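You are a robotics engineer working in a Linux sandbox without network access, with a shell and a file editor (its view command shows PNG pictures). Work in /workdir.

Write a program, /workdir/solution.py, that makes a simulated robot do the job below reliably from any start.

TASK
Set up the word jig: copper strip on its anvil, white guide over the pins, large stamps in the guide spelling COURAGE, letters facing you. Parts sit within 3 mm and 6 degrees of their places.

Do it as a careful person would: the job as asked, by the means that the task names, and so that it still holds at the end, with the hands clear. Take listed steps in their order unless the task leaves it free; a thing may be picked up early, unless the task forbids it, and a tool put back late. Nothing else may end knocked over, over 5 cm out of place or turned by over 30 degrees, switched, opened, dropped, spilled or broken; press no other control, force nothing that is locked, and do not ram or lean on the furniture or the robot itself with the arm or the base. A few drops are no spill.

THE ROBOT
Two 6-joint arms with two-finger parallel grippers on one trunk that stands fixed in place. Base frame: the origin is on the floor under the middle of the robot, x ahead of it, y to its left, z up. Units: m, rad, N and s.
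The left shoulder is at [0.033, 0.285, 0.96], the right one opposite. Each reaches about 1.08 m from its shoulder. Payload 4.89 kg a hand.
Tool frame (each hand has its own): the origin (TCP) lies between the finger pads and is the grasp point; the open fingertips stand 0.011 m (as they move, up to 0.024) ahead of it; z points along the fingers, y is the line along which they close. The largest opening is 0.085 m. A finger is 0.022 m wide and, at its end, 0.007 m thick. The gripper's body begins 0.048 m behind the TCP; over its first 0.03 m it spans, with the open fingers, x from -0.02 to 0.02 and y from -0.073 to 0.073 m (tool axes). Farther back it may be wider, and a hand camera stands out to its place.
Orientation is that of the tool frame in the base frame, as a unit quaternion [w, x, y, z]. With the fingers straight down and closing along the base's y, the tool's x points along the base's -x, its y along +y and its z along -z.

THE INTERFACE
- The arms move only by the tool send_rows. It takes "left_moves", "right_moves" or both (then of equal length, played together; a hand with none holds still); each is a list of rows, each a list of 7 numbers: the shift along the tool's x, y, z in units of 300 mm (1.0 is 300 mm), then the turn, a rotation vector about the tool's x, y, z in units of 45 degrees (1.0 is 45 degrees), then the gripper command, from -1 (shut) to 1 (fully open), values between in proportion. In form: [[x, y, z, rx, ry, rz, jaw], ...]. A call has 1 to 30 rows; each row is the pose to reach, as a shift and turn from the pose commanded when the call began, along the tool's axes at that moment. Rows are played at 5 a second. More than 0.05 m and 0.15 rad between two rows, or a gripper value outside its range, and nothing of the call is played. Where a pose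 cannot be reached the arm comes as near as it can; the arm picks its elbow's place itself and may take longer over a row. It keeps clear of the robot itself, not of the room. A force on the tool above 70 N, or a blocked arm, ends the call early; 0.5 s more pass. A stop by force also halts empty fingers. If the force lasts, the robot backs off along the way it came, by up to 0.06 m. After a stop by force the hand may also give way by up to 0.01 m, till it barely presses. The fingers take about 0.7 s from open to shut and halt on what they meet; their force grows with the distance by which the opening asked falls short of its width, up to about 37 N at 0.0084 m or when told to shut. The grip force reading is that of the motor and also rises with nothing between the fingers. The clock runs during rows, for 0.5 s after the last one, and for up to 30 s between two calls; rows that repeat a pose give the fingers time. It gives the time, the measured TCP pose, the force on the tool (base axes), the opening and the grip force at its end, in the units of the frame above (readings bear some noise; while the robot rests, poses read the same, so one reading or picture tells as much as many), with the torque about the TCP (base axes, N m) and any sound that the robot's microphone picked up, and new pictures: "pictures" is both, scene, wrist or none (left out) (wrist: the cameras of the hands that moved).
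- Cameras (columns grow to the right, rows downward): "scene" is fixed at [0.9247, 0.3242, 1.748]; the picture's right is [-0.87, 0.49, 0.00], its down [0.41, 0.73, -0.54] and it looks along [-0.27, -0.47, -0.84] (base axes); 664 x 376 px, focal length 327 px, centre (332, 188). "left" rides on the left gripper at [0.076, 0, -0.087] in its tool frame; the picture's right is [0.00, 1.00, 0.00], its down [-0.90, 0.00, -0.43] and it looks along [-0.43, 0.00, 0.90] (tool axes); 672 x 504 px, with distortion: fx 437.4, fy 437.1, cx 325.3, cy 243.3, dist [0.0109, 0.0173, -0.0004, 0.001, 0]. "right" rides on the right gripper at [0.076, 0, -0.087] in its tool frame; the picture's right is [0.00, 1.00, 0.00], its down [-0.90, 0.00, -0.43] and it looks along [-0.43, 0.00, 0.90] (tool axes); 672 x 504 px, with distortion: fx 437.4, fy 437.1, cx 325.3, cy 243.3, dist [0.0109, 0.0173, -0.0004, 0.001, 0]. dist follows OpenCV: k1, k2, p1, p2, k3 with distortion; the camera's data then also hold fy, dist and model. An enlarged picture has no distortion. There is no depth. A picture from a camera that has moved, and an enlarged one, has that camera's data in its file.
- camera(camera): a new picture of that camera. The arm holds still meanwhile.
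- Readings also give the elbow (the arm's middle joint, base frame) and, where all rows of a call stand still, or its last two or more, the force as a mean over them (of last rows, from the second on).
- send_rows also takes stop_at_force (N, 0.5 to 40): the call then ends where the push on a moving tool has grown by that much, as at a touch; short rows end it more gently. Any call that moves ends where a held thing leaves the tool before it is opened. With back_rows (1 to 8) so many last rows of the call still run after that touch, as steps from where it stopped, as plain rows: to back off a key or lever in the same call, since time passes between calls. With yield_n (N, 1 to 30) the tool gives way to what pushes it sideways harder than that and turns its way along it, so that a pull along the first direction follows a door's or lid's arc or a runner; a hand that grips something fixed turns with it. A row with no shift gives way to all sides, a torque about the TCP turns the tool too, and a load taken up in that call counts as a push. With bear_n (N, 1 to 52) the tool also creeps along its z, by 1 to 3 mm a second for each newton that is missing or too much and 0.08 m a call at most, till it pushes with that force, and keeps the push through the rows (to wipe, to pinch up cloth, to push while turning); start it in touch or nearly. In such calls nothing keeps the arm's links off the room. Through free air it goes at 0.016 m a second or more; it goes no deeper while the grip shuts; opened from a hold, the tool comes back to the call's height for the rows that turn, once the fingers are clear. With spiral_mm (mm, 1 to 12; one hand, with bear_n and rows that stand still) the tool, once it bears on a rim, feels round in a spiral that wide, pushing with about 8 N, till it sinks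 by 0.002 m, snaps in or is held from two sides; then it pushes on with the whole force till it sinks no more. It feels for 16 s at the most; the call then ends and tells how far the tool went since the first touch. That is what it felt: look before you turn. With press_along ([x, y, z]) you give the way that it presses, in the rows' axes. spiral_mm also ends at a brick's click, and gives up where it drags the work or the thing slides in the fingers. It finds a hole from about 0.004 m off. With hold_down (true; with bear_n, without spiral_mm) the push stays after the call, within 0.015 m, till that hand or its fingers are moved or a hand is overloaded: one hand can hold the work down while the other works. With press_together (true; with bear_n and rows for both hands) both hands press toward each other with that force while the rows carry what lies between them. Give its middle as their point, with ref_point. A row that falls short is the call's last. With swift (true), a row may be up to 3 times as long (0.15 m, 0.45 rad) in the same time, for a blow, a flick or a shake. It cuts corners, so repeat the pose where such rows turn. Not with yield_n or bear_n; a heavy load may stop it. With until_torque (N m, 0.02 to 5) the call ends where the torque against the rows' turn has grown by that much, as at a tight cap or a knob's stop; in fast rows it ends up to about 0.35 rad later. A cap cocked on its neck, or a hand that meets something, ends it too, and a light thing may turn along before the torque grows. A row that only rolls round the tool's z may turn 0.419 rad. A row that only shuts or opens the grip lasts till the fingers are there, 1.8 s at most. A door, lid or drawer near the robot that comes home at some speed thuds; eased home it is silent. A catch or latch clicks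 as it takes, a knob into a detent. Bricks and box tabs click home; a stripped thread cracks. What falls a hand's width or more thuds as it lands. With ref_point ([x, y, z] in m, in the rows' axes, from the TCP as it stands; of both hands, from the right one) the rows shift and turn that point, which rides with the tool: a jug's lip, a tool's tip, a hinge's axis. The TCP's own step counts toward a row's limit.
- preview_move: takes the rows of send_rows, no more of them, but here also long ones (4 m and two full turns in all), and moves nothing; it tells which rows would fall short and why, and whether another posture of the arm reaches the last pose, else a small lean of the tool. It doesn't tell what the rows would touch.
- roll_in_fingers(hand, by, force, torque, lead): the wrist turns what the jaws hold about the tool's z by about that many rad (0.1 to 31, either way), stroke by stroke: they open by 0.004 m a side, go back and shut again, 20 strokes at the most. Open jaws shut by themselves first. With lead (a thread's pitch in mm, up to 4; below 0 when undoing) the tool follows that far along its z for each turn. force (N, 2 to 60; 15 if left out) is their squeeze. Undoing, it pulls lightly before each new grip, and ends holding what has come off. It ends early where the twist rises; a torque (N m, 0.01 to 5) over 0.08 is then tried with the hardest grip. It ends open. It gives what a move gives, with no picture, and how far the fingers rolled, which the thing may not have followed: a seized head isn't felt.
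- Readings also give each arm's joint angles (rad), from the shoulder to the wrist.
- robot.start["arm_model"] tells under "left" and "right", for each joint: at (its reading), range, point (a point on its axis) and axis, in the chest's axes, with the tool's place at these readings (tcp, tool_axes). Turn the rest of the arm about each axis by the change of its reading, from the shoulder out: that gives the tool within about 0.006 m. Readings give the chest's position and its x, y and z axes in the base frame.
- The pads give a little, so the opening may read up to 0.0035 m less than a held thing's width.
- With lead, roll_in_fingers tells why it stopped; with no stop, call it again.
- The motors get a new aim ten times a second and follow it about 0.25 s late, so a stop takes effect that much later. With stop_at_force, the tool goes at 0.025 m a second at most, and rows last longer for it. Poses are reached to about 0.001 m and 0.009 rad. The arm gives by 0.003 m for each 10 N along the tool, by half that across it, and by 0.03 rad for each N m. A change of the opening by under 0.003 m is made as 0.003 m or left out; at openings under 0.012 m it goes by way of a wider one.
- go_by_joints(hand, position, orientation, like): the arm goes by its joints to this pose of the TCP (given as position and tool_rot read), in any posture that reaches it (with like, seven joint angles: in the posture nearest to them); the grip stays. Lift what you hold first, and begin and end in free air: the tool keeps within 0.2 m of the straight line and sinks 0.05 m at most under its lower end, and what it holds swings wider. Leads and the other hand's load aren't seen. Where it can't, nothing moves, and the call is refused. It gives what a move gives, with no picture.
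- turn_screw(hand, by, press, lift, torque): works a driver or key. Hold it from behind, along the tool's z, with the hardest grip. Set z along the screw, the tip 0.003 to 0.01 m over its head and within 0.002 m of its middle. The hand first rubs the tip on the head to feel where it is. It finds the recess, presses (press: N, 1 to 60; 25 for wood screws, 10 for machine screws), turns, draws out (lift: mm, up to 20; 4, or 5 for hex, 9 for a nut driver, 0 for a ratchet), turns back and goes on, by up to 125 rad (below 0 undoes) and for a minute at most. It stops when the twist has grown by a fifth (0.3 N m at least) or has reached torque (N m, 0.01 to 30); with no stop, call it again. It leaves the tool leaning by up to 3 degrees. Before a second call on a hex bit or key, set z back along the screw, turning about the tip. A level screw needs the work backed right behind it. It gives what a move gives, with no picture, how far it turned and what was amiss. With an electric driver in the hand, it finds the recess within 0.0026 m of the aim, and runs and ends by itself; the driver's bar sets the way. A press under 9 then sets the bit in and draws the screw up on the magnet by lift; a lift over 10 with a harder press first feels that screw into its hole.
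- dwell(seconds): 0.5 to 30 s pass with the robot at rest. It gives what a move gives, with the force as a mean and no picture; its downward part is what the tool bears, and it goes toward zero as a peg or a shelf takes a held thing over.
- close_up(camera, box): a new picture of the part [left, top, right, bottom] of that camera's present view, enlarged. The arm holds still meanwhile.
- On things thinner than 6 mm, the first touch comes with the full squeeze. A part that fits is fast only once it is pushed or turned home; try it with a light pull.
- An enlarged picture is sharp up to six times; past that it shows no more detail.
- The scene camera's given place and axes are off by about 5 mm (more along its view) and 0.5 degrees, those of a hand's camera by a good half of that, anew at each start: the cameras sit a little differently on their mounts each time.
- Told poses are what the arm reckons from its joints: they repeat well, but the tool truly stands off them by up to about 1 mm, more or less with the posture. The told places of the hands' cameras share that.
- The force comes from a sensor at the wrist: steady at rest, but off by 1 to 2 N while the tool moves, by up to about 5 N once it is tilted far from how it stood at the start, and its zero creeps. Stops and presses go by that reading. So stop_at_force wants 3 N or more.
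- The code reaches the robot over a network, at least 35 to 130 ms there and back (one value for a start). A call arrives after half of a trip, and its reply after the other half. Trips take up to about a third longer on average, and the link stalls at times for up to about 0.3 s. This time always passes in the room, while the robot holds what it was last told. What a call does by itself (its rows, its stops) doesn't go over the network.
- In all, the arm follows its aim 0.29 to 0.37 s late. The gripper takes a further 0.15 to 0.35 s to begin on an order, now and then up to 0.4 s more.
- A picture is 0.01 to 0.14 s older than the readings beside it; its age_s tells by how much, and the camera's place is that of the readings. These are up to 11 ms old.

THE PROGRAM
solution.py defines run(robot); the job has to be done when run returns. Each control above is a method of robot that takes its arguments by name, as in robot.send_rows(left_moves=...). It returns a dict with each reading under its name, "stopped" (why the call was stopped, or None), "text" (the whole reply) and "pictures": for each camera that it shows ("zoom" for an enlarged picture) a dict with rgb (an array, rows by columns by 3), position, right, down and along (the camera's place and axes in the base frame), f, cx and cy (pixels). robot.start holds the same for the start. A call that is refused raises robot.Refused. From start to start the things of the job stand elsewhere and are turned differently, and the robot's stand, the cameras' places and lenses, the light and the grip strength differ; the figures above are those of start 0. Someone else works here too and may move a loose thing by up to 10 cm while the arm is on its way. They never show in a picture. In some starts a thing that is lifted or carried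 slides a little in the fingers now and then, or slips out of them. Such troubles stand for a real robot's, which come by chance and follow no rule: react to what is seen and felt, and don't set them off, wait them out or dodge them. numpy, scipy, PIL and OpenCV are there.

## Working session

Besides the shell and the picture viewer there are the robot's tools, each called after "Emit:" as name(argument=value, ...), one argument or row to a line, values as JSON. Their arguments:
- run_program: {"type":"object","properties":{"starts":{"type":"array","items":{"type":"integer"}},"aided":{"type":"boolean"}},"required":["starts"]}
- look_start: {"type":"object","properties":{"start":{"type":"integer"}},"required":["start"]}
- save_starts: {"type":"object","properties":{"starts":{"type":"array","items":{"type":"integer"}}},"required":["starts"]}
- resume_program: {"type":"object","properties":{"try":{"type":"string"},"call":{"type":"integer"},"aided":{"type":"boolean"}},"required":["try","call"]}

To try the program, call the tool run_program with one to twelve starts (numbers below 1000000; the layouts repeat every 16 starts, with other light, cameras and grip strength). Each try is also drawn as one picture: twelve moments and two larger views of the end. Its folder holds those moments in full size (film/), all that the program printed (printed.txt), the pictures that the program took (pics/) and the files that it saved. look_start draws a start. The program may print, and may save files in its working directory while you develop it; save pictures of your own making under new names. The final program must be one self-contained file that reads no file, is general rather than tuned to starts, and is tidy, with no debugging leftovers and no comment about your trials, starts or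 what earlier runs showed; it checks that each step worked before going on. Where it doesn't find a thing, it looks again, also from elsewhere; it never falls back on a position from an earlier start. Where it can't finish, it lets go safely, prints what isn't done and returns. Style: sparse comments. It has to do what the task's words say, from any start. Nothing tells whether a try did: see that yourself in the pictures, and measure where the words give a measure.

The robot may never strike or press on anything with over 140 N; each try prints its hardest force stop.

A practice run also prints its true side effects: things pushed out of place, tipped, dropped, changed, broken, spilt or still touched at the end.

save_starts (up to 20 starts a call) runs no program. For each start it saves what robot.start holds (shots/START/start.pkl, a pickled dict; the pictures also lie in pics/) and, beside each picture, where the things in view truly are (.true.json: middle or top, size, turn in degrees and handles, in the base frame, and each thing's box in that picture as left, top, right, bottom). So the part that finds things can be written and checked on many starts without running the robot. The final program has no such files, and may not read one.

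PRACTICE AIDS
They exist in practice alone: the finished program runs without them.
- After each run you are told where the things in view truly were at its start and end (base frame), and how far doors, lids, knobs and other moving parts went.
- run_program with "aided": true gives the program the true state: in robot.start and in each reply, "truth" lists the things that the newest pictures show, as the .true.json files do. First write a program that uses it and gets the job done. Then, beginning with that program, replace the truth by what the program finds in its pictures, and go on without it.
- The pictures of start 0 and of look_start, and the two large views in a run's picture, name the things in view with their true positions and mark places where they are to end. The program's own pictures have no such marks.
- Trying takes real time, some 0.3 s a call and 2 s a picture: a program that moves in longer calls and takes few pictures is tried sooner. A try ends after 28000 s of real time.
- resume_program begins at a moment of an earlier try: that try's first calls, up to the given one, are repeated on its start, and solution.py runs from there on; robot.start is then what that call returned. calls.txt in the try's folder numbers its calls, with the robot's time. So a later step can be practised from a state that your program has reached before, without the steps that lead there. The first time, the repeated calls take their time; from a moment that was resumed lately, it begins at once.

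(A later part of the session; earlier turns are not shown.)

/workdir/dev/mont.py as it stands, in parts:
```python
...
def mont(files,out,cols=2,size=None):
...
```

View /workdir/tmp/a.png

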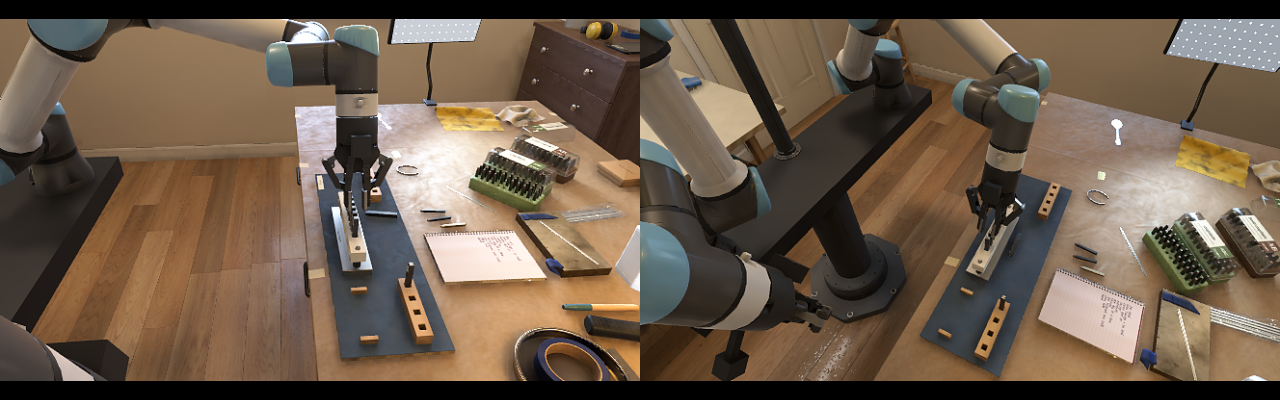

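Emit:
run_program(
  starts=[8,0,2,4,5,1],
  aided=true,
)

```text
start 8: the program ran to its end; ended at 21 s after 22 calls; force stops 0; side effects: none; picture: runs/007_start8/film.png
truly, at the start (base frame, m): copper strip middle [0.69, -0.158, 0.822], turned -90.0 degrees; stamp guide middle [0.795, 0.05, 0.821], turned -90.0 degrees; large letter stamp middle [0.78, 0.274, 0.846], turned -90.0 degrees; large letter stamp middle [0.78, -0.142, 0.846], turned -90.0 degrees; large letter stamp middle [0.78, -0.206, 0.846], turned -90.0 degrees; large letter stamp middle [0.78, -0.174, 0.846], turned -90.0 degrees; large letter stamp middle [0.78, 0.306, 0.846], turned -90.0 degrees; large letter stamp middle [0.78, 0.21, 0.846], turned -90.0 degrees; large letter stamp middle [0.78, 0.242, 0.846], turned -90.0 degrees; spare letter stamp middle [0.78, -0.11, 0.846], turned -90.0 degrees; word jig middle [0.695, 0.05, 0.842], turned -90.0 degrees; blue work board middle [0.735, 0.05, 0.815], turned -90.0 degrees; finished cuff bracelet middle [0.902, 0.35, 0.803], turned -10.0 degrees; brass key tag middle [0.895, 0.45, 0.801], turned -85.0 degrees
truly, at the end (base frame, m): copper strip middle [0.69, -0.158, 0.822], turned -90.0 degrees; stamp guide middle [0.795, 0.05, 0.821], turned -90.0 degrees; large letter stamp middle [0.78, 0.274, 0.846], turned -90.0 degrees; large letter stamp middle [0.78, -0.142, 0.846], turned -90.0 degrees; large letter stamp middle [0.78, -0.206, 0.846], turned -90.0 degrees; large letter stamp middle [0.78, -0.174, 0.846], turned -90.0 degrees; large letter stamp middle [0.78, 0.306, 0.846], turned -90.0 degrees; large letter stamp middle [0.78, 0.21, 0.846], turned -90.0 degrees; large letter stamp middle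 [0.78, 0.242, 0.846], turned -90.0 degrees; punch pin middle [0.85, -0.61, 0.873], slid to 0.0 (shut 0.0, open 0.016)
truly, parts that move: silver blank length turns from 0 (shut) to 75 (open) degrees: 0 at the start, 0 to 0 on the way, 0 at the end; punch pin slides from 0 (shut) to 16 (open) mm: 0 at the start, 0 to 0 on the way, 0 at the end
[100, 100, 200, 400] 1.69 times; it has an f, cx and cy of its own (506, 672, 3) 738.4 585.2 241.3
[0, 0, 100, 50] 6.90 times; it has an f, cx and cy of its own (506, 672, 3) 3017.4 2210.7 1739.3
[300, 200, 340, 230] 15.51 times; it has an f, cx and cy of its own (506, 672, 3) 6782.0 417.8 691.7
refused [-20, 100, 300, 300] -20 is not a number from 0 to 672
[100.5, 100.2, 400, 400] 1.69 times; it has an f, cx and cy of its own (506, 672, 3) 738.4 462.1 241.1

start 0: the program ran to its end; ended at 25 s after 17 calls; force stops 0; side effects: none; picture: runs/007_start0/film.png
truly, at the start (base frame, m): copper strip middle [0.79, -0.258, 0.822], turned -90.0 degrees; stamp guide middle [0.891, -0.084, 0.821], turned 111.0 degrees; large letter stamp middle [0.88, 0.174, 0.846], turned -90.0 degrees; large letter stamp middle [0.88, -0.242, 0.846], turned -90.0 degrees; large letter stamp middle [0.88, -0.306, 0.846], turned -90.0 degrees; large letter stamp middle [0.88, -0.274, 0.846], turned -90.0 degrees; large letter stamp middle [0.88, 0.206, 0.846], turned -90.0 degrees; large letter stamp middle [0.88, 0.11, 0.846], turned -90.0 degrees; large letter stamp middle [0.88, 0.142, 0.846], turned -90.0 degrees; word jig middle [0.795, -0.05, 0.842], turned -90.0 degrees
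truly, at the end (base frame, m): copper strip middle [0.79, -0.258, 0.822], turned -90.0 degrees; stamp guide middle [0.891, -0.084, 0.821], turned 111.0 degrees; large letter stamp middle [0.88, 0.174, 0.846], turned -90.0 degrees; large letter stamp middle [0.88, -0.242, 0.846], turned -90.0 degrees; large letter stamp middle [0.88, -0.306, 0.846], turned -90.0 degrees; large letter stamp middle [0.88, -0.274, 0.846], turned -90.0 degrees; large letter stamp middle [0.88, 0.206, 0.846], turned -90.0 degrees; large letter stamp middle [0.88, 0.11, 0.846], turned -90.0 degrees; large letter stamp middle [0.88, 0.142, 0.846], turned -90.0 degrees
truly, parts that move: silver blank length turns from 0 (shut) to 75 (open) degrees: 0 at the start, 0 to 0 on the way, 0 at the end

start 2: the program ran to its end; ended at 22 s after 17 calls; force stops 0; side effects: none; picture: runs/007_start2/film.png
truly, at the start (base frame, m): copper strip middle [0.64, -0.158, 0.822], turned -90.0 degrees; stamp guide middle [0.573, -0.055, 0.816], turned 91.0 degrees; large letter stamp middle [0.73, 0.274, 0.846], turned -90.0 degrees; large letter stamp middle [0.73, -0.142, 0.846], turned -90.0 degrees; large letter stamp middle [0.73, -0.206, 0.846], turned -90.0 degrees; large letter stamp middle [0.73, -0.174, 0.846], turned -90.0 degrees; large letter stamp middle [0.73, 0.306, 0.846], turned -90.0 degrees; large letter stamp middle [0.73, 0.21, 0.846], turned -90.0 degrees; large letter stamp middle [0.73, 0.242, 0.846], turned -90.0 degrees; spare letter stamp middle [0.73, -0.11, 0.846], turned -90.0 degrees; word jig middle [0.645, 0.05, 0.842], turned -90.0 degrees; blue work board middle [0.685, 0.05, 0.815], turned -90.0 degrees
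truly, at the end (base frame, m): copper strip middle [0.64, -0.158, 0.822], turned -90.0 degrees; stamp guide middle [0.573, -0.055, 0.816], turned 91.0 degrees; large letter stamp middle [0.73, 0.274, 0.846], turned -90.0 degrees; large letter stamp middle [0.73, -0.142, 0.846], turned -90.0 degrees; large letter stamp middle [0.73, -0.206, 0.846], turned -90.0 degrees; large letter stamp middle [0.73, -0.174, 0.846], turned -90.0 degrees; large letter stamp middle [0.73, 0.306, 0.846], turned -90.0 degrees; large letter stamp middle [0.73, 0.21, 0.846], turned -90.0 degrees; large letter stamp middle [0.73, 0.242, 0.846], turned -90.0 degrees; punch lever middle [0.825, -0.61, 1.048], turned to -0.0 degrees (shut 0.0, open 80.0); punch pin middle [0.8, -0.61, 0.873], slid to 0.0 (shut 0.0, open 0.016)
truly, parts that move: silver blank length turns from 0 (shut) to 75 (open) degrees: 0 at the start, 0 to 0 on the way, 0 at the end; punch lever turns from 0 (shut) to 80 (open) degrees: -0 at the start, -0 to -0 on the way, -0 at the end; punch pin slides from 0 (shut) to 16 (open) mm: 0 at the start, 0 to 0 on the way, 0 at the end

start 4: the program ran to its end; ended at 24 s after 17 calls; force stops 0; side effects: none; picture: runs/007_start4/film.png
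truly, at the start (base frame, m): copper strip middle [0.74, -0.258, 0.822], turned -90.0 degrees; stamp guide middle [0.895, 0.107, 0.818], turned 100.0 degrees; large letter stamp middle [0.83, 0.174, 0.846], turned -90.0 degrees; large letter stamp middle [0.83, -0.242, 0.846], turned -90.0 degrees; large letter stamp middle [0.83, -0.306, 0.846], turned -90.0 degrees; large letter stamp middle [0.83, -0.274, 0.846], turned -90.0 degrees; large letter stamp middle [0.83, 0.206, 0.846], turned -90.0 degrees; large letter stamp middle [0.83, 0.11, 0.846], turned -90.0 degrees; large letter stamp middle [0.83, 0.142, 0.846], turned -90.0 degrees; spare letter stamp middle [0.83, -0.21, 0.846], turned -90.0 degrees
truly, at the end (base frame, m): copper strip middle [0.74, -0.258, 0.822], turned -90.0 degrees; stamp guide middle [0.895, 0.107, 0.818], turned 100.0 degrees; large letter stamp middle [0.83, 0.174, 0.846], turned -90.0 degrees; large letter stamp middle [0.83, -0.242, 0.846], turned -90.0 degrees; large letter stamp middle [0.83, -0.306, 0.846], turned -90.0 degrees; large letter stamp middle [0.83, -0.274, 0.846], turned -90.0 degrees; large letter stamp middle [0.83, 0.206, 0.846], turned -90.0 degrees; large letter stamp middle [0.83, 0.11, 0.846], turned -90.0 degrees; large letter stamp middle [0.83, 0.142, 0.846], turned -90.0 degrees
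truly, parts that move: silver blank length turns from 0 (shut) to 75 (open) degrees: 0 at the start, 0 to 0 on the way, 0 at the end

start 5: the program ran to its end; ended at 21 s after 17 calls; force stops 0; side effects: none; picture: runs/007_start5/film.png
truly, at the start (base frame, m): copper strip middle [0.69, -0.158, 0.822], turned -90.0 degrees; stamp guide middle [0.626, -0.115, 0.817], turned -88.0 degrees; large letter stamp middle [0.78, 0.274, 0.846], turned -90.0 degrees; large letter stamp middle [0.78, -0.142, 0.846], turned -90.0 degrees; large letter stamp middle [0.78, -0.206, 0.846], turned -90.0 degrees; large letter stamp middle [0.78, -0.174, 0.846], turned -90.0 degrees; large letter stamp middle [0.78, 0.306, 0.846], turned -90.0 degrees; large letter stamp middle [0.78, 0.21, 0.846], turned -90.0 degrees; large letter stamp middle [0.78, 0.242, 0.846], turned -90.0 degrees; spare letter stamp middle [0.78, -0.11, 0.846], turned -90.0 degrees; word jig middle [0.695, 0.05, 0.842], turned -90.0 degrees; finished cuff bracelet middle [0.902, 0.35, 0.803], turned -10.0 degrees; blue work board middle [0.735, 0.05, 0.815], turned -90.0 degrees; brass key tag middle [0.895, 0.45, 0.801], turned -85.0 degrees
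truly, at the end (base frame, m): copper strip middle [0.69, -0.158, 0.822], turned -90.0 degrees; stamp guide middle [0.626, -0.115, 0.817], turned -88.0 degrees; large letter stamp middle [0.78, 0.274, 0.846], turned -90.0 degrees; large letter stamp middle [0.78, -0.142, 0.846], turned -90.0 degrees; large letter stamp middle [0.78, -0.206, 0.846], turned -90.0 degrees; large letter stamp middle [0.78, -0.174, 0.846], turned -90.0 degrees; large letter stamp middle [0.78, 0.306, 0.846], turned -90.0 degrees; large letter stamp middle [0.78, 0.21, 0.846], turned -90.0 degrees; large letter stamp middle [0.78, 0.242, 0.846], turned -90.0 degrees; punch pin middle [0.85, -0.61, 0.873], slid to 0.0 (shut 0.0, open 0.016)
truly, parts that move: silver blank length turns from 0 (shut) to 75 (open) degrees: 0 at the start, 0 to 0 on the way, 0 at the end; punch pin slides from 0 (shut) to 16 (open) mm: 0 at the start, 0 to 0 on the way, 0 at the end

start 1: the program ran to its end; ended at 22 s after 17 calls; force stops 0; side effects: none; picture: runs/007_start1/film.png
truly, at the start (base frame, m): copper strip middle [0.79, -0.158, 0.822], turned -90.0 degrees; stamp guide middle [0.895, 0.05, 0.821], turned -90.0 degrees; large letter stamp middle [0.88, 0.274, 0.846], turned -90.0 degrees; large letter stamp middle [0.88, -0.142, 0.846], turned -90.0 degrees; large letter stamp middle [0.88, -0.206, 0.846], turned -90.0 degrees; large letter stamp middle [0.88, -0.174, 0.846], turned -90.0 degrees; large letter stamp middle [0.88, 0.306, 0.846], turned -90.0 degrees; large letter stamp middle [0.88, 0.21, 0.846], turned -90.0 degrees; large letter stamp middle [0.88, 0.242, 0.846], turned -90.0 degrees; spare letter stamp middle [0.88, -0.11, 0.846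], turned -90.0 degrees; word jig middle [0.795, 0.05, 0.842], turned -90.0 degrees; brass key tag middle [0.995, 0.45, 0.801], turned -85.0 degrees; finished cuff bracelet middle [1.002, 0.35, 0.803], turned -10.0 degrees; blue work board middle [0.835, 0.05, 0.815], turned -90.0 degrees
truly, at the end (base frame, m): copper strip middle [0.79, -0.158, 0.822], turned -90.0 degrees; stamp guide middle [0.895, 0.05, 0.821], turned -90.0 degrees; large letter stamp middle [0.88, 0.274, 0.846], turned -90.0 degrees; large letter stamp middle [0.88, -0.142, 0.846], turned -90.0 degrees; large letter stamp middle [0.88, -0.206, 0.846], turned -90.0 degrees; large letter stamp middle [0.88, -0.174, 0.846], turned -90.0 degrees; large letter stamp middle [0.88, 0.306, 0.846], turned -90.0 degrees; large letter stamp middle [0.88, 0.21, 0.846], turned -90.0 degrees; large letter stamp middle [0.88, 0.242, 0.846], turned -90.0 degrees
truly, parts that move: silver blank length turns from 0 (shut) to 75 (open) degrees: 0 at the start, 0 to 0 on the way, 0 at the end
```

```bash
cd /workdir && ls && ls dev runs | head -80 && cat dev/base.py && cat runs/006_start1/solution.py | tail -150
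```

```text
dev
pics
runs
shots
solution.py
start0
tmp
dev:
ba.py
base.py
meas1.py
mont.py
reach.py
show.py
tri.py

runs:
002_start1
003_start8
004_start8
005_start8
006_start1
006_start10
006_start11
006_start12
006_start13
006_start14
006_start15
006_start24
006_start3
006_start6
006_start7
006_start9
007_start0
007_start1
007_start2
007_start4
007_start5
007_start8
import numpy as np, cv2, pickle, time
from scipy.spatial.transform import Rotation as Rot

def q2R(q): return Rot.from_quat([q[1],q[2],q[3],q[0]]).as_matrix()
DOWN=np.diag([-1.,1,-1])
def Rz(a): return Rot.from_euler('z',a).as_matrix()
def Ry(a): return Rot.from_euler('y',a).as_matrix()
def Rx(a): return Rot.from_euler('x',a).as_matrix()
def expm(w): return cv2.Rodrigues(np.asarray(w,float))[0]
def logm(R): return Rot.from_matrix(R).as_rotvec()
class Kin:
    def __init__(s,start,side):
        m=start['arm_model'][side]; k=[0,1,3,4,5,6]
        A=np.array(start['chest axes']).T; o=np.array(start['chest position'])
        s.at=np.array(m['at'])[k]; s.range=np.array(m['range'])[k]
        s.point=np.array(m['point'])[k]@A.T+o; s.axis=np.array(m['axis'])[k]@A.T
        s.axis/=np.linalg.norm(s.axis,axis=1)[:,None]
        s.tcp=A@m['tcp']+o; s.R0=A@np.array(m['tool_axes']).T
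    def fk(s,q):
        R=np.eye(3); t=np.zeros(3); ax=[]; pt=[]
        for a,p,d in zip(s.axis,s.point,q-s.at):
            ax.append(R@a); pt.append(R@p+t)
            E=expm(a*d); t=t+R@(p-E@p); R=R@E
        p=R@s.tcp+t; ax=np.array(ax)
        return p,R@s.R0,np.vstack([np.cross(ax,p-np.array(pt)).T,ax.T])
    def ik(s,p,R,q):
        q=np.array(q,float)
        for _ in range(60):
            p1,R1,J=s.fk(q); e=np.r_[p-p1,logm(R@R1.T)]
            if np.abs(e).max()<2e-4: return q
            d=np.linalg.solve(J.T@J+1e-5*np.eye(6),J.T@e); q+=d*min(1,0.3/np.abs(d).max())
            q[2]=max(q[2],0.03)
        return None
class Arm:
    def __init__(s,robot,side):
        s.r=robot; s.side=side; s.jaw=1.0; s.take(robot.start); s.kin=Kin(robot.start,side)
    def take(s,r):
        s.last=r; s.p=np.array(r[s.side+'_position'],float); s.R=q2R(r[s.side+'_tool_rot']); s.q=np.delete(r[s.side+'_joint angles'],2)
        s.f=np.array(r[s.side+'_ft_force']); s.w=r[s.side+'_gripper_width']
        return r
    def move(s,p=None,R=None,jaw=None,step=0.04,astep=0.13,hold=1,**kw):
        p=s.p if p is None else np.array(p,float); R=s.R if R is None else R
        if jaw is not None: s.jaw=jaw
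        d=s.R.T@(p-s.p); w=logm(s.R.T@R)
        n=max(1,int(np.ceil(max(np.linalg.norm(d)/step,np.linalg.norm(w)/astep))))
        if n+hold>30:
            s.move(s.p+(p-s.p)/2,s.R@expm(w/2),None,step,astep,0,**kw)
            return s.move(p,R,None,step,astep,hold,**kw)
        rows=[[float(x) for x in [*(d*min(1,i/n)/0.3),*(w*min(1,i/n)/(np.pi/4)),s.jaw]] for i in range(1,n+1+hold)]
        return s.take(s.r.send_rows(**{s.side+'_moves':rows},**kw))
import numpy as np, cv2, pickle, time
from scipy.spatial.transform import Rotation as Rot

def q2R(q): return Rot.from_quat([q[1],q[2],q[3],q[0]]).as_matrix()
DOWN=np.diag([-1.,1,-1])
def Rz(a): return Rot.from_euler('z',a).as_matrix()
def Ry(a): return Rot.from_euler('y',a).as_matrix()
def Rx(a): return Rot.from_euler('x',a).as_matrix()
def expm(w): return cv2.Rodrigues(np.asarray(w,float))[0]
def logm(R): return Rot.from_matrix(R).as_rotvec()
class Kin:
    def __init__(s,start,side):
        m=start['arm_model'][side]; k=[0,1,3,4,5,6]
        A=np.array(start['chest axes']).T; o=np.array(start['chest position'])
        s.at=np.array(m['at'])[k]; s.range=np.array(m['range'])[k]
        s.point=np.array(m['point'])[k]@A.T+o; s.axis=np.array(m['axis'])[k]@A.T
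        s.axis/=np.linalg.norm(s.axis,axis=1)[:,None]
        s.tcp=A@m['tcp']+o; s.R0=A@np.array(m['tool_axes']).T
    def fk(s,q):
        R=np.eye(3); t=np.zeros(3); ax=[]; pt=[]
        for a,p,d in zip(s.axis,s.point,q-s.at):
            ax.append(R@a); pt.append(R@p+t)
            E=expm(a*d); t=t+R@(p-E@p); R=R@E
        p=R@s.tcp+t; ax=np.array(ax)
        return p,R@s.R0,np.vstack([np.cross(ax,p-np.array(pt)).T,ax.T])
    def ik(s,p,R,q):
        q=np.array(q,float)
        for _ in range(60):
            p1,R1,J=s.fk(q); e=np.r_[p-p1,logm(R@R1.T)]
            if np.abs(e).max()<2e-4: return q
            d=np.linalg.solve(J.T@J+1e-5*np.eye(6),J.T@e); q+=d*min(1,0.3/np.abs(d).max())
            q[2]=max(q[2],0.03)
        return None
class Arm:
    def __init__(s,robot,side):
        s.r=robot; s.side=side; s.jaw=1.0; s.take(robot.start); s.kin=Kin(robot.start,side)
    def take(s,r):
        s.last=r; s.p=np.array(r[s.side+'_position'],float); s.R=q2R(r[s.side+'_tool_rot']); s.q=np.delete(r[s.side+'_joint angles'],2)
        s.f=np.array(r[s.side+'_ft_force']); s.w=r[s.side+'_gripper_width']
        return r
    def move(s,p=None,R=None,jaw=None,step=0.04,astep=0.13,hold=1,**kw):
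        p=s.p if p is None else np.array(p,float); R=s.R if R is None else R
        if jaw is not None: s.jaw=jaw
        d=s.R.T@(p-s.p); w=logm(s.R.T@R)
        n=max(1,int(np.ceil(max(np.linalg.norm(d)/step,np.linalg.norm(w)/astep))))
        if n+hold>30:
            s.move(s.p+(p-s.p)/2,s.R@expm(w/2),None,step,astep,0,**kw)
            return s.move(p,R,None,step,astep,hold,**kw)
        rows=[[float(x) for x in [*(d*min(1,i/n)/0.3),*(w*min(1,i/n)/(np.pi/4)),s.jaw]] for i in range(1,n+1+hold)]
        return s.take(s.r.send_rows(**{s.side+'_moves':rows},**kw))
def tip(w): return 0.011+np.sqrt(0.0575**2-(0.037-(0.085-w)/2)**2)-0.044
def jaw(w): return w/0.0425-1
def run(robot):
    T={'t':robot.start['truth']}
    g=lambda n:[o for o in T['t'] if o['name']==n]
    S=np.array(g('copper strip')[0]['centre']); J=np.array([S[0]+0.005,S[1]+0.208,0]); G=np.array(g('stamp guide')[0]['centre'])
    A={'right':Arm(robot,'right'),'left':Arm(robot,'left')}
    out=[]
    def log(a,t):
        if a.last['stopped'] and 'as was asked' not in a.last['stopped']: print('   STOP',t,a.last['stopped'])
    def snap(a,tag,name,expect):
        r=dict(robot.camera(camera=a.side)); r['tag']=tag; r['p']=a.p; r['R']=a.R; r['w']=a.w; r['zooms']=[]; out.append(r)
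        T['t']=r['truth']; c=g(name)
        if not c: print(tag,'not seen',a.w); return None
        o=min(c,key=lambda o:np.linalg.norm(np.array(o['centre'])-expect))
        d=(np.array(o['centre'])-expect)*1000
        if np.abs(d).max()>1.6 or o['tilt'] or abs(o['yaw']+90)>1: print('!!',tag,d.round(1),o['yaw'],o['tilt'],a.w,a.last['time'])
        return o
    def pose(side,lean):
        sg=1 if side=='left' else -1
        return Rx(-sg*np.radians(lean))@Rz(-sg*np.pi/2)@DOWN
    def park(a): 
        a.move([a.p[0],a.p[1],max(a.p[2],1.0)]); a.move([0.55,0.45*(1 if a.side=='left' else -1),1.08])
    up=lambda h:np.array([0,0,h])
    try:
        park(A['left'])
        a=A['right']; R=pose('right',0)
        p=S+up(tip(0.013)-0.005)
        a.move(p+up(0.12),R,jaw(0.035)); a.move(p+up(0.03),R); o=snap(a,'strip pre','copper strip',S)
        if np.linalg.norm(np.array(o['centre'])-S)>0.003: return
        a.move(p,R,step=0.01,stop_at_force=10); log(a,'at strip')
        a.move(jaw=-1,hold=4); log(a,'grip')
        a.move(p+up(0.08),R); log(a,'lift')
        p=np.array([J[0],J[1],0.838+tip(0.013)-0.005])
        a.move(p+up(0.06),R); log(a,'carry'); a.move(p+up(0.012),R); snap(a,'strip hover','copper strip',J+up(0.85))
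        if a.w<0.005: return
        a.move(p-up(0.003),R,step=0.003,stop_at_force=5); log(a,'down')
        a.move(jaw=jaw(0.025),hold=4); a.move(p+up(0.1),R)
        side='right' if G[1]<0.01 else 'left'
        if side=='left': park(a)
        a=A[side]; R=pose(side,15)
        p=np.array([G[0],G[1],0.809+0.008])-R[:,2]*tip(0.03)
        a.move(p+up(0.12),R,jaw(0.05)); a.move(p+up(0.03),R); o=snap(a,'guide pre','stamp guide',G)
        if np.linalg.norm(np.array(o['centre'])-G)>0.003: return
        a.move(p,R,step=0.01,stop_at_force=10); log(a,'at guide')
        a.move(jaw=-1,hold=4); log(a,'grip')
        a.move(p+up(0.08),R); log(a,'lift')
        p=np.array([J[0],J[1],0.844+0.008])-R[:,2]*tip(0.03)
        a.move(p+up(0.045),R); log(a,'carry'); a.move(p+up(0.036),R); snap(a,'guide hover','stamp guide',J+up(0.892))
        if a.w<0.005: return
        a.move(p-up(0.003),R,step=0.003,stop_at_force=8); log(a,'down')
        if a.p[2]-p[2]>0.005: print('guide stuck'); return
        a.move(jaw=jaw(0.045),hold=4); a.move(p+up(0.1),R)
        rack={'U':-0.256,'R':-0.224,'O':-0.192,'G':0.16,'E':0.192,'C':0.224,'A':0.256}
        for i,ch in enumerate('COURAGE'):
            side='left' if rack[ch]>0 else 'right'
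            if a.side!=side: park(a)
            a=A[side]; R=pose(side,20)
            ty=-0.003 if side=='right' else -0.007
            off=np.array([0,ty,-0.013])-R[:,2]*tip(0.01)
            c=np.array([J[0]+0.085,J[1]+rack[ch],0.8465]); p=c+up(0.0375)+off
            a.move([a.p[0],a.p[1],max(a.p[2],0.97)]); a.move(p+up(0.07),R,jaw(0.03)); a.move(p+up(0.025),R)
            snap(a,ch+' pre','large letter stamp',c)
            a.move(p,R,step=0.01)
            a.move(jaw=-1,hold=4); log(a,'grip '+ch)
            a.move(p+up(0.04),R,step=0.01); log(a,'lift '+ch)
            p2=np.array([J[0],J[1]+(3-i)*0.018,0.914])+off
            a.move(p+up(0.085),R); log(a,'carry1 '+ch); a.move(p2+up(0.055)+[0.03,0,0],R); log(a,'carry2 '+ch); a.move(p2+up(0.035),R); log(a,'carry3 '+ch)
            snap(a,ch+' hover','large letter stamp',a.p-off-up(0.0375))
            if a.w<0.005: continue
            a.move(p2-up(0.003),R,step=0.003,stop_at_force=10); log(a,'down '+ch)
            if a.p[2]-p2[2]>0.004: print(ch,'stopped at',(a.p-p2)[2])
            if a.p[2]-p2[2]>0.02: return
            a.move(jaw=jaw(0.022),hold=4); a.move(p2+up(0.04),R)
    finally:
        pickle.dump(out,open('out.pkl','wb'))
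```

```bash
cd /workdir && cat solution.py | tail -90; cat dev/mont.py; cat dev/show.py
```

```text
import numpy as np, cv2, pickle, time
from scipy.spatial.transform import Rotation as Rot

def q2R(q): return Rot.from_quat([q[1],q[2],q[3],q[0]]).as_matrix()
DOWN=np.diag([-1.,1,-1])
def Rz(a): return Rot.from_euler('z',a).as_matrix()
def Ry(a): return Rot.from_euler('y',a).as_matrix()
def Rx(a): return Rot.from_euler('x',a).as_matrix()
def expm(w): return cv2.Rodrigues(np.asarray(w,float))[0]
def logm(R): return Rot.from_matrix(R).as_rotvec()
class Kin:
    def __init__(s,start,side):
        m=start['arm_model'][side]; k=[0,1,3,4,5,6]
        A=np.array(start['chest axes']).T; o=np.array(start['chest position'])
        s.at=np.array(m['at'])[k]; s.range=np.array(m['range'])[k]
        s.point=np.array(m['point'])[k]@A.T+o; s.axis=np.array(m['axis'])[k]@A.T
        s.axis/=np.linalg.norm(s.axis,axis=1)[:,None]
        s.tcp=A@m['tcp']+o; s.R0=A@np.array(m['tool_axes']).T
    def fk(s,q):
        R=np.eye(3); t=np.zeros(3); ax=[]; pt=[]
        for a,p,d in zip(s.axis,s.point,q-s.at):
            ax.append(R@a); pt.append(R@p+t)
            E=expm(a*d); t=t+R@(p-E@p); R=R@E
        p=R@s.tcp+t; ax=np.array(ax)
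        return p,R@s.R0,np.vstack([np.cross(ax,p-np.array(pt)).T,ax.T])
    def ik(s,p,R,q):
        q=np.array(q,float)
        for _ in range(60):
            p1,R1,J=s.fk(q); e=np.r_[p-p1,logm(R@R1.T)]
            if np.abs(e).max()<2e-4: return q
            d=np.linalg.solve(J.T@J+1e-5*np.eye(6),J.T@e); q+=d*min(1,0.3/np.abs(d).max())
            q[2]=max(q[2],0.03)
        return None
class Arm:
    def __init__(s,robot,side):
        s.r=robot; s.side=side; s.jaw=1.0; s.take(robot.start); s.kin=Kin(robot.start,side)
    def take(s,r):
        s.last=r; s.p=np.array(r[s.side+'_position'],float); s.R=q2R(r[s.side+'_tool_rot']); s.q=np.delete(r[s.side+'_joint angles'],2)
        s.f=np.array(r[s.side+'_ft_force']); s.w=r[s.side+'_gripper_width']
        return r
    def move(s,p=None,R=None,jaw=None,step=0.04,astep=0.13,hold=1,**kw):
        p=s.p if p is None else np.array(p,float); R=s.R if R is None else R
        if jaw is not None: s.jaw=jaw
        d=s.R.T@(p-s.p); w=logm(s.R.T@R)
        n=max(1,int(np.ceil(max(np.linalg.norm(d)/step,np.linalg.norm(w)/astep))))
        if n+hold>30:
            s.move(s.p+(p-s.p)/2,s.R@expm(w/2),None,step,astep,0,**kw)
            return s.move(p,R,None,step,astep,hold,**kw)
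        rows=[[float(x) for x in [*(d*min(1,i/n)/0.3),*(w*min(1,i/n)/(np.pi/4)),s.jaw]] for i in range(1,n+1+hold)]
        return s.take(s.r.send_rows(**{s.side+'_moves':rows},**kw))
def run(robot):
    T=robot.start['truth']
    S=np.array([o for o in T if o['name']=='copper strip'][0]['centre']); J=np.array([S[0]+0.005,S[1]+0.208,0.83])
    out=[]
    A={'right':Arm(robot,'right'),'left':Arm(robot,'left')}
    def z(a,tag,box):
        try: r=robot.close_up(camera=a.side,box=box)
        except robot.Refused as e: print('refused',box,e); return
        p=r['pictures']['zoom']; out.append(dict(tag=tag,side=a.side,pic=p,truth=r['truth'],p=a.p,R=a.R,w=a.w))
        if tag=='test': print(box,r['text'],p['rgb'].shape,p['f'],p['cx'],p['cy'])
    def aim(a,t,R,d):
        p=np.array(t)-d*(R@[-0.43,0,0.903])-R@[0.076,0,-0.086]; a.move(p,R,hold=2)
    A['left'].move([0.5,0.45,1.1])
    for side,sg in (('right',-1),('left',1)):
        a=A[side]
        aim(a,J+[0.07,sg*0.17,0],DOWN,0.3); z(a,'wide',[0,0,672,504]); z(a,'fingers',[0,250,672,504])
        if side=='right' and robot.start['left_position'][0]==0.5955:
            for b in ([100,100,200,400],[0,0,100,50],[300,200,340,230],[-20,100,300,300],[100.5,100.2,400,400]): z(a,'test',b)
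        aim(a,J+[0.05,0,0],Rz(-sg*0.5)@DOWN,0.27); z(a,'mid',[0,0,672,504])
        aim(a,J+[0.085,sg*0.208,0.04],DOWN,0.2); z(a,'rack',[168,100,504,352])
        a.move([0.5,sg*0.45,1.1],DOWN)
    for o in out: o['pic']['rgb']=cv2.imencode('.png',o['pic']['rgb'])[1]
    pickle.dump(out,open('out.pkl','wb'))
import sys,cv2,numpy as np
def mont(files,out,cols=2,size=None):
    ims=[cv2.imread(f) if isinstance(f,str) else f for f in files]
    if size: ims=[cv2.resize(i,(size,int(i.shape[0]*size/i.shape[1])),interpolation=cv2.INTER_AREA) for i in ims]
    h=max(i.shape[0] for i in ims); w=max(i.shape[1] for i in ims)
    rows=-(-len(ims)//cols); M=np.zeros((rows*h,cols*w,3),np.uint8)
    for k,i in enumerate(ims):
        if i.ndim==2: i=cv2.cvtColor(i,cv2.COLOR_GRAY2BGR)
        M[k//cols*h:k//cols*h+i.shape[0],k%cols*w:k%cols*w+i.shape[1]]=i
    cv2.imwrite(out,M)
if __name__=='__main__':
    mont(sys.argv[4:],sys.argv[1],int(sys.argv[2]),int(sys.argv[3]) or None)
import sys; sys.path.insert(0,'dev')
import pickle,numpy as np,cv2
from mont import mont
out=pickle.load(open(sys.argv[1],'rb'))
def ann(z,t):
    im=z['rgb'][...,::-1].copy(); cv2.putText(im,t,(5,25),0,0.7,(0,255,0),2); return im
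ims=[]
for i,r in enumerate(out):
    k=[k for k in r['pictures']][0]
    ims.append(ann(r['pictures'][k],f"{len(ims)} {i} {r['tag']}"))
    for z in r['zooms']: ims.append(ann(z,f"{len(ims)} {i} zoom"))
print(len(ims))
mont([ims[int(i)] for i in sys.argv[4:]],sys.argv[2],2,int(sys.argv[3]) or None)
```

```bash
cd /workdir && cat > dev/v7.py <<'E'
import sys; sys.path.insert(0,'dev')
import pickle,cv2,numpy as np
from mont import mont
s=sys.argv[1]
out=pickle.load(open(f'runs/007_start{s}/out.pkl','rb'))
ims=[]
for o in out:
    if o['tag']=='test': continue
    im=cv2.imdecode(o['pic']['rgb'],1)[...,::-1].copy()
    cv2.putText(im,o['side']+' '+o['tag'],(5,20),0,0.6,(0,255,0),1)
    ims.append(im)
sel=[int(i) for i in sys.argv[3:]] or range(len(ims))
mont([ims[i] for i in sel],sys.argv[2],2)
E
python dev/v7.py 4 tmp/a.png 0 1 2 3; python dev/v7.py 4 tmp/b.png 4 5 6 7
```

```text
(no output)
```

View /workdir/tmp/a.png

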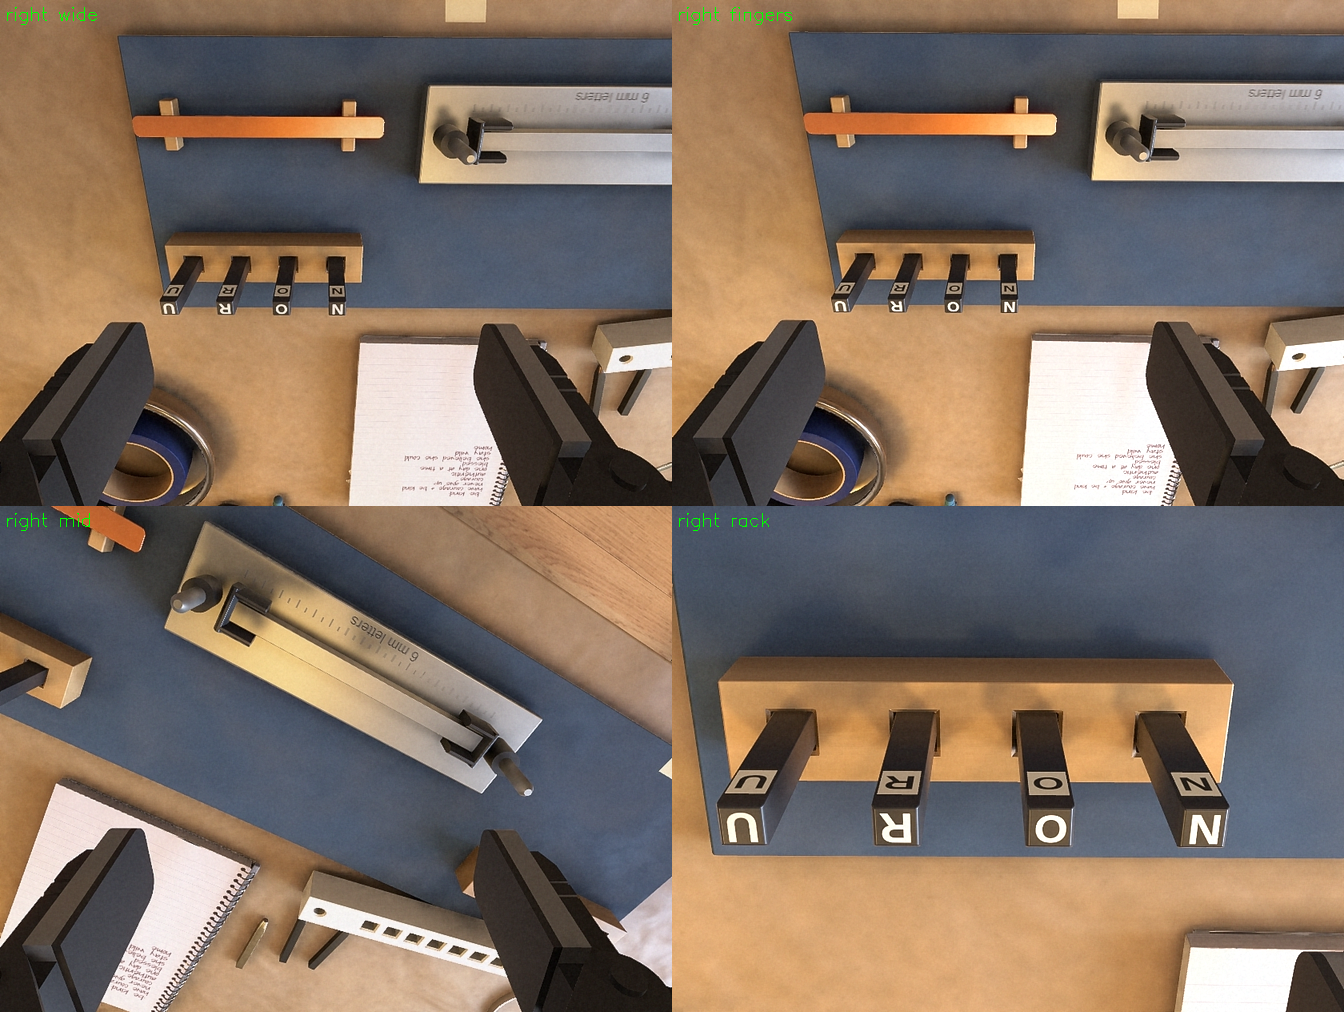

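View /workdir/tmp/b.png

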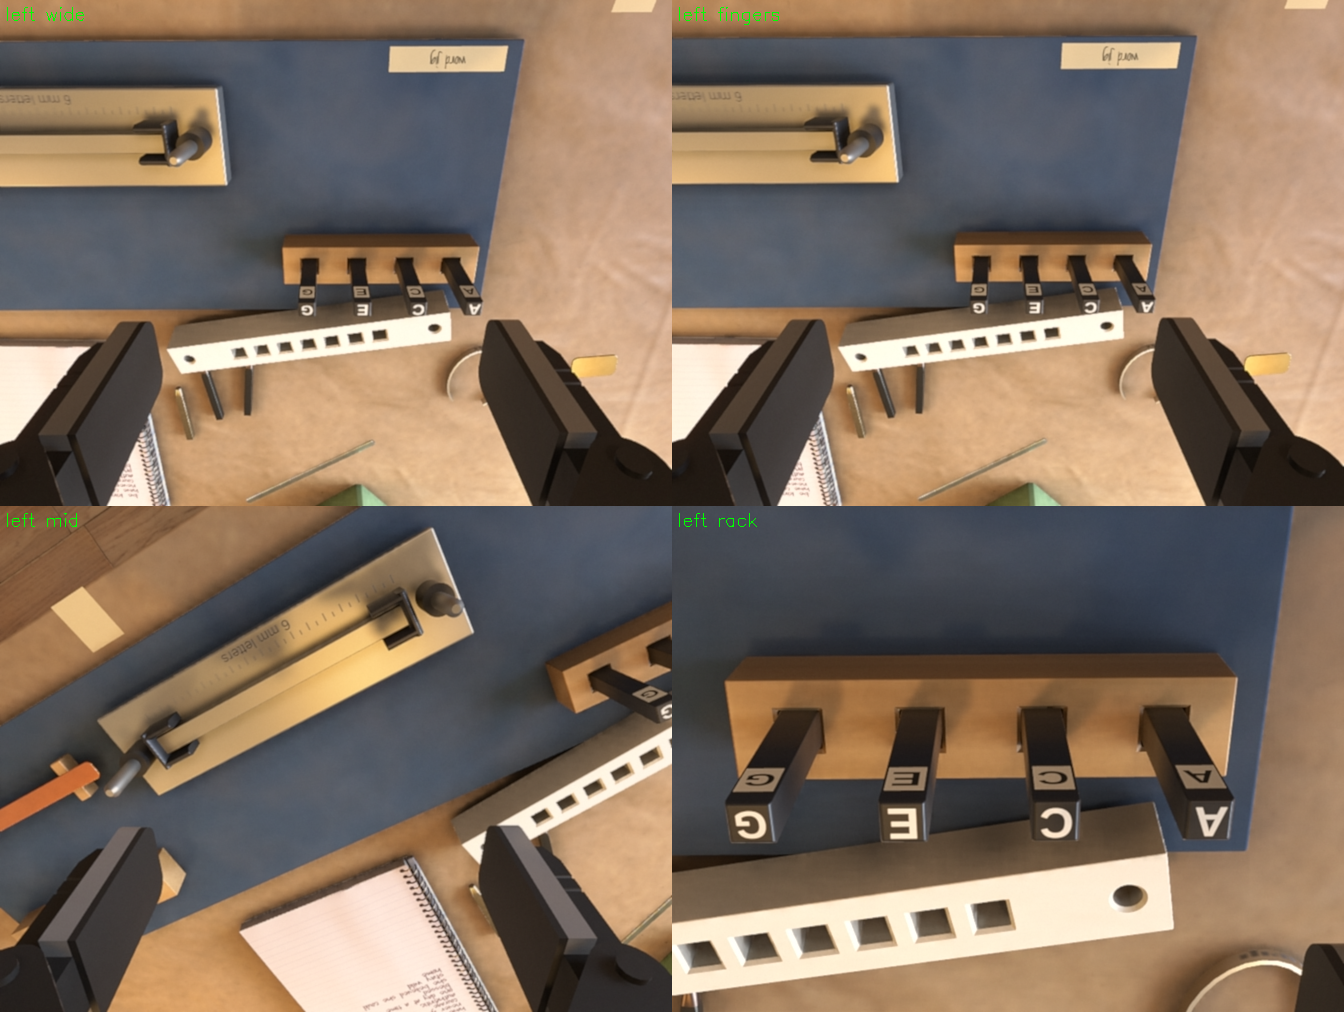

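```bash
cd /workdir && python - <<'E'
import sys; sys.path.insert(0,'dev')
import pickle,cv2,numpy as np
from mont import mont
ims=[]
for s,idx in ((0,[0,2]),(2,[0,2]),(5,[0,2])):
    out=[o for o in pickle.load(open(f'runs/007_start{s}/out.pkl','rb')) if o['tag']!='test']
    for i in idx:
        o=out[i]; im=cv2.imdecode(o['pic']['rgb'],1)[...,::-1].copy(); cv2.putText(im,f"{s} {o['side']} {o['tag']}",(5,20),0,0.6,(0,255,0),1); ims.append(im)
mont(ims,'tmp/a.png',2)
E
python dev/show.py runs/005_start8/out.pkl tmp/b.png 448 0 1 2 3 4 5 6 7 | head; python - <<'E'
import pickle
out=pickle.load(open('/workdir/runs/005_start8/out.pkl','rb'))
print([(o['tag'],len(o['zooms'])) for o in out])
E
```

```text
28
[('strip pre', 0), ('strip hover', 1), ('strip done', 0), ('guide pre', 0), ('guide hover', 1), ('guide done', 0), ('C pre', 1), ('C hover', 1), ('O pre', 1), ('O hover', 1), ('U hover', 1), ('R hover', 1), ('A hover', 1), ('G hover', 1), ('E hover', 1), ('end', 1)]
```

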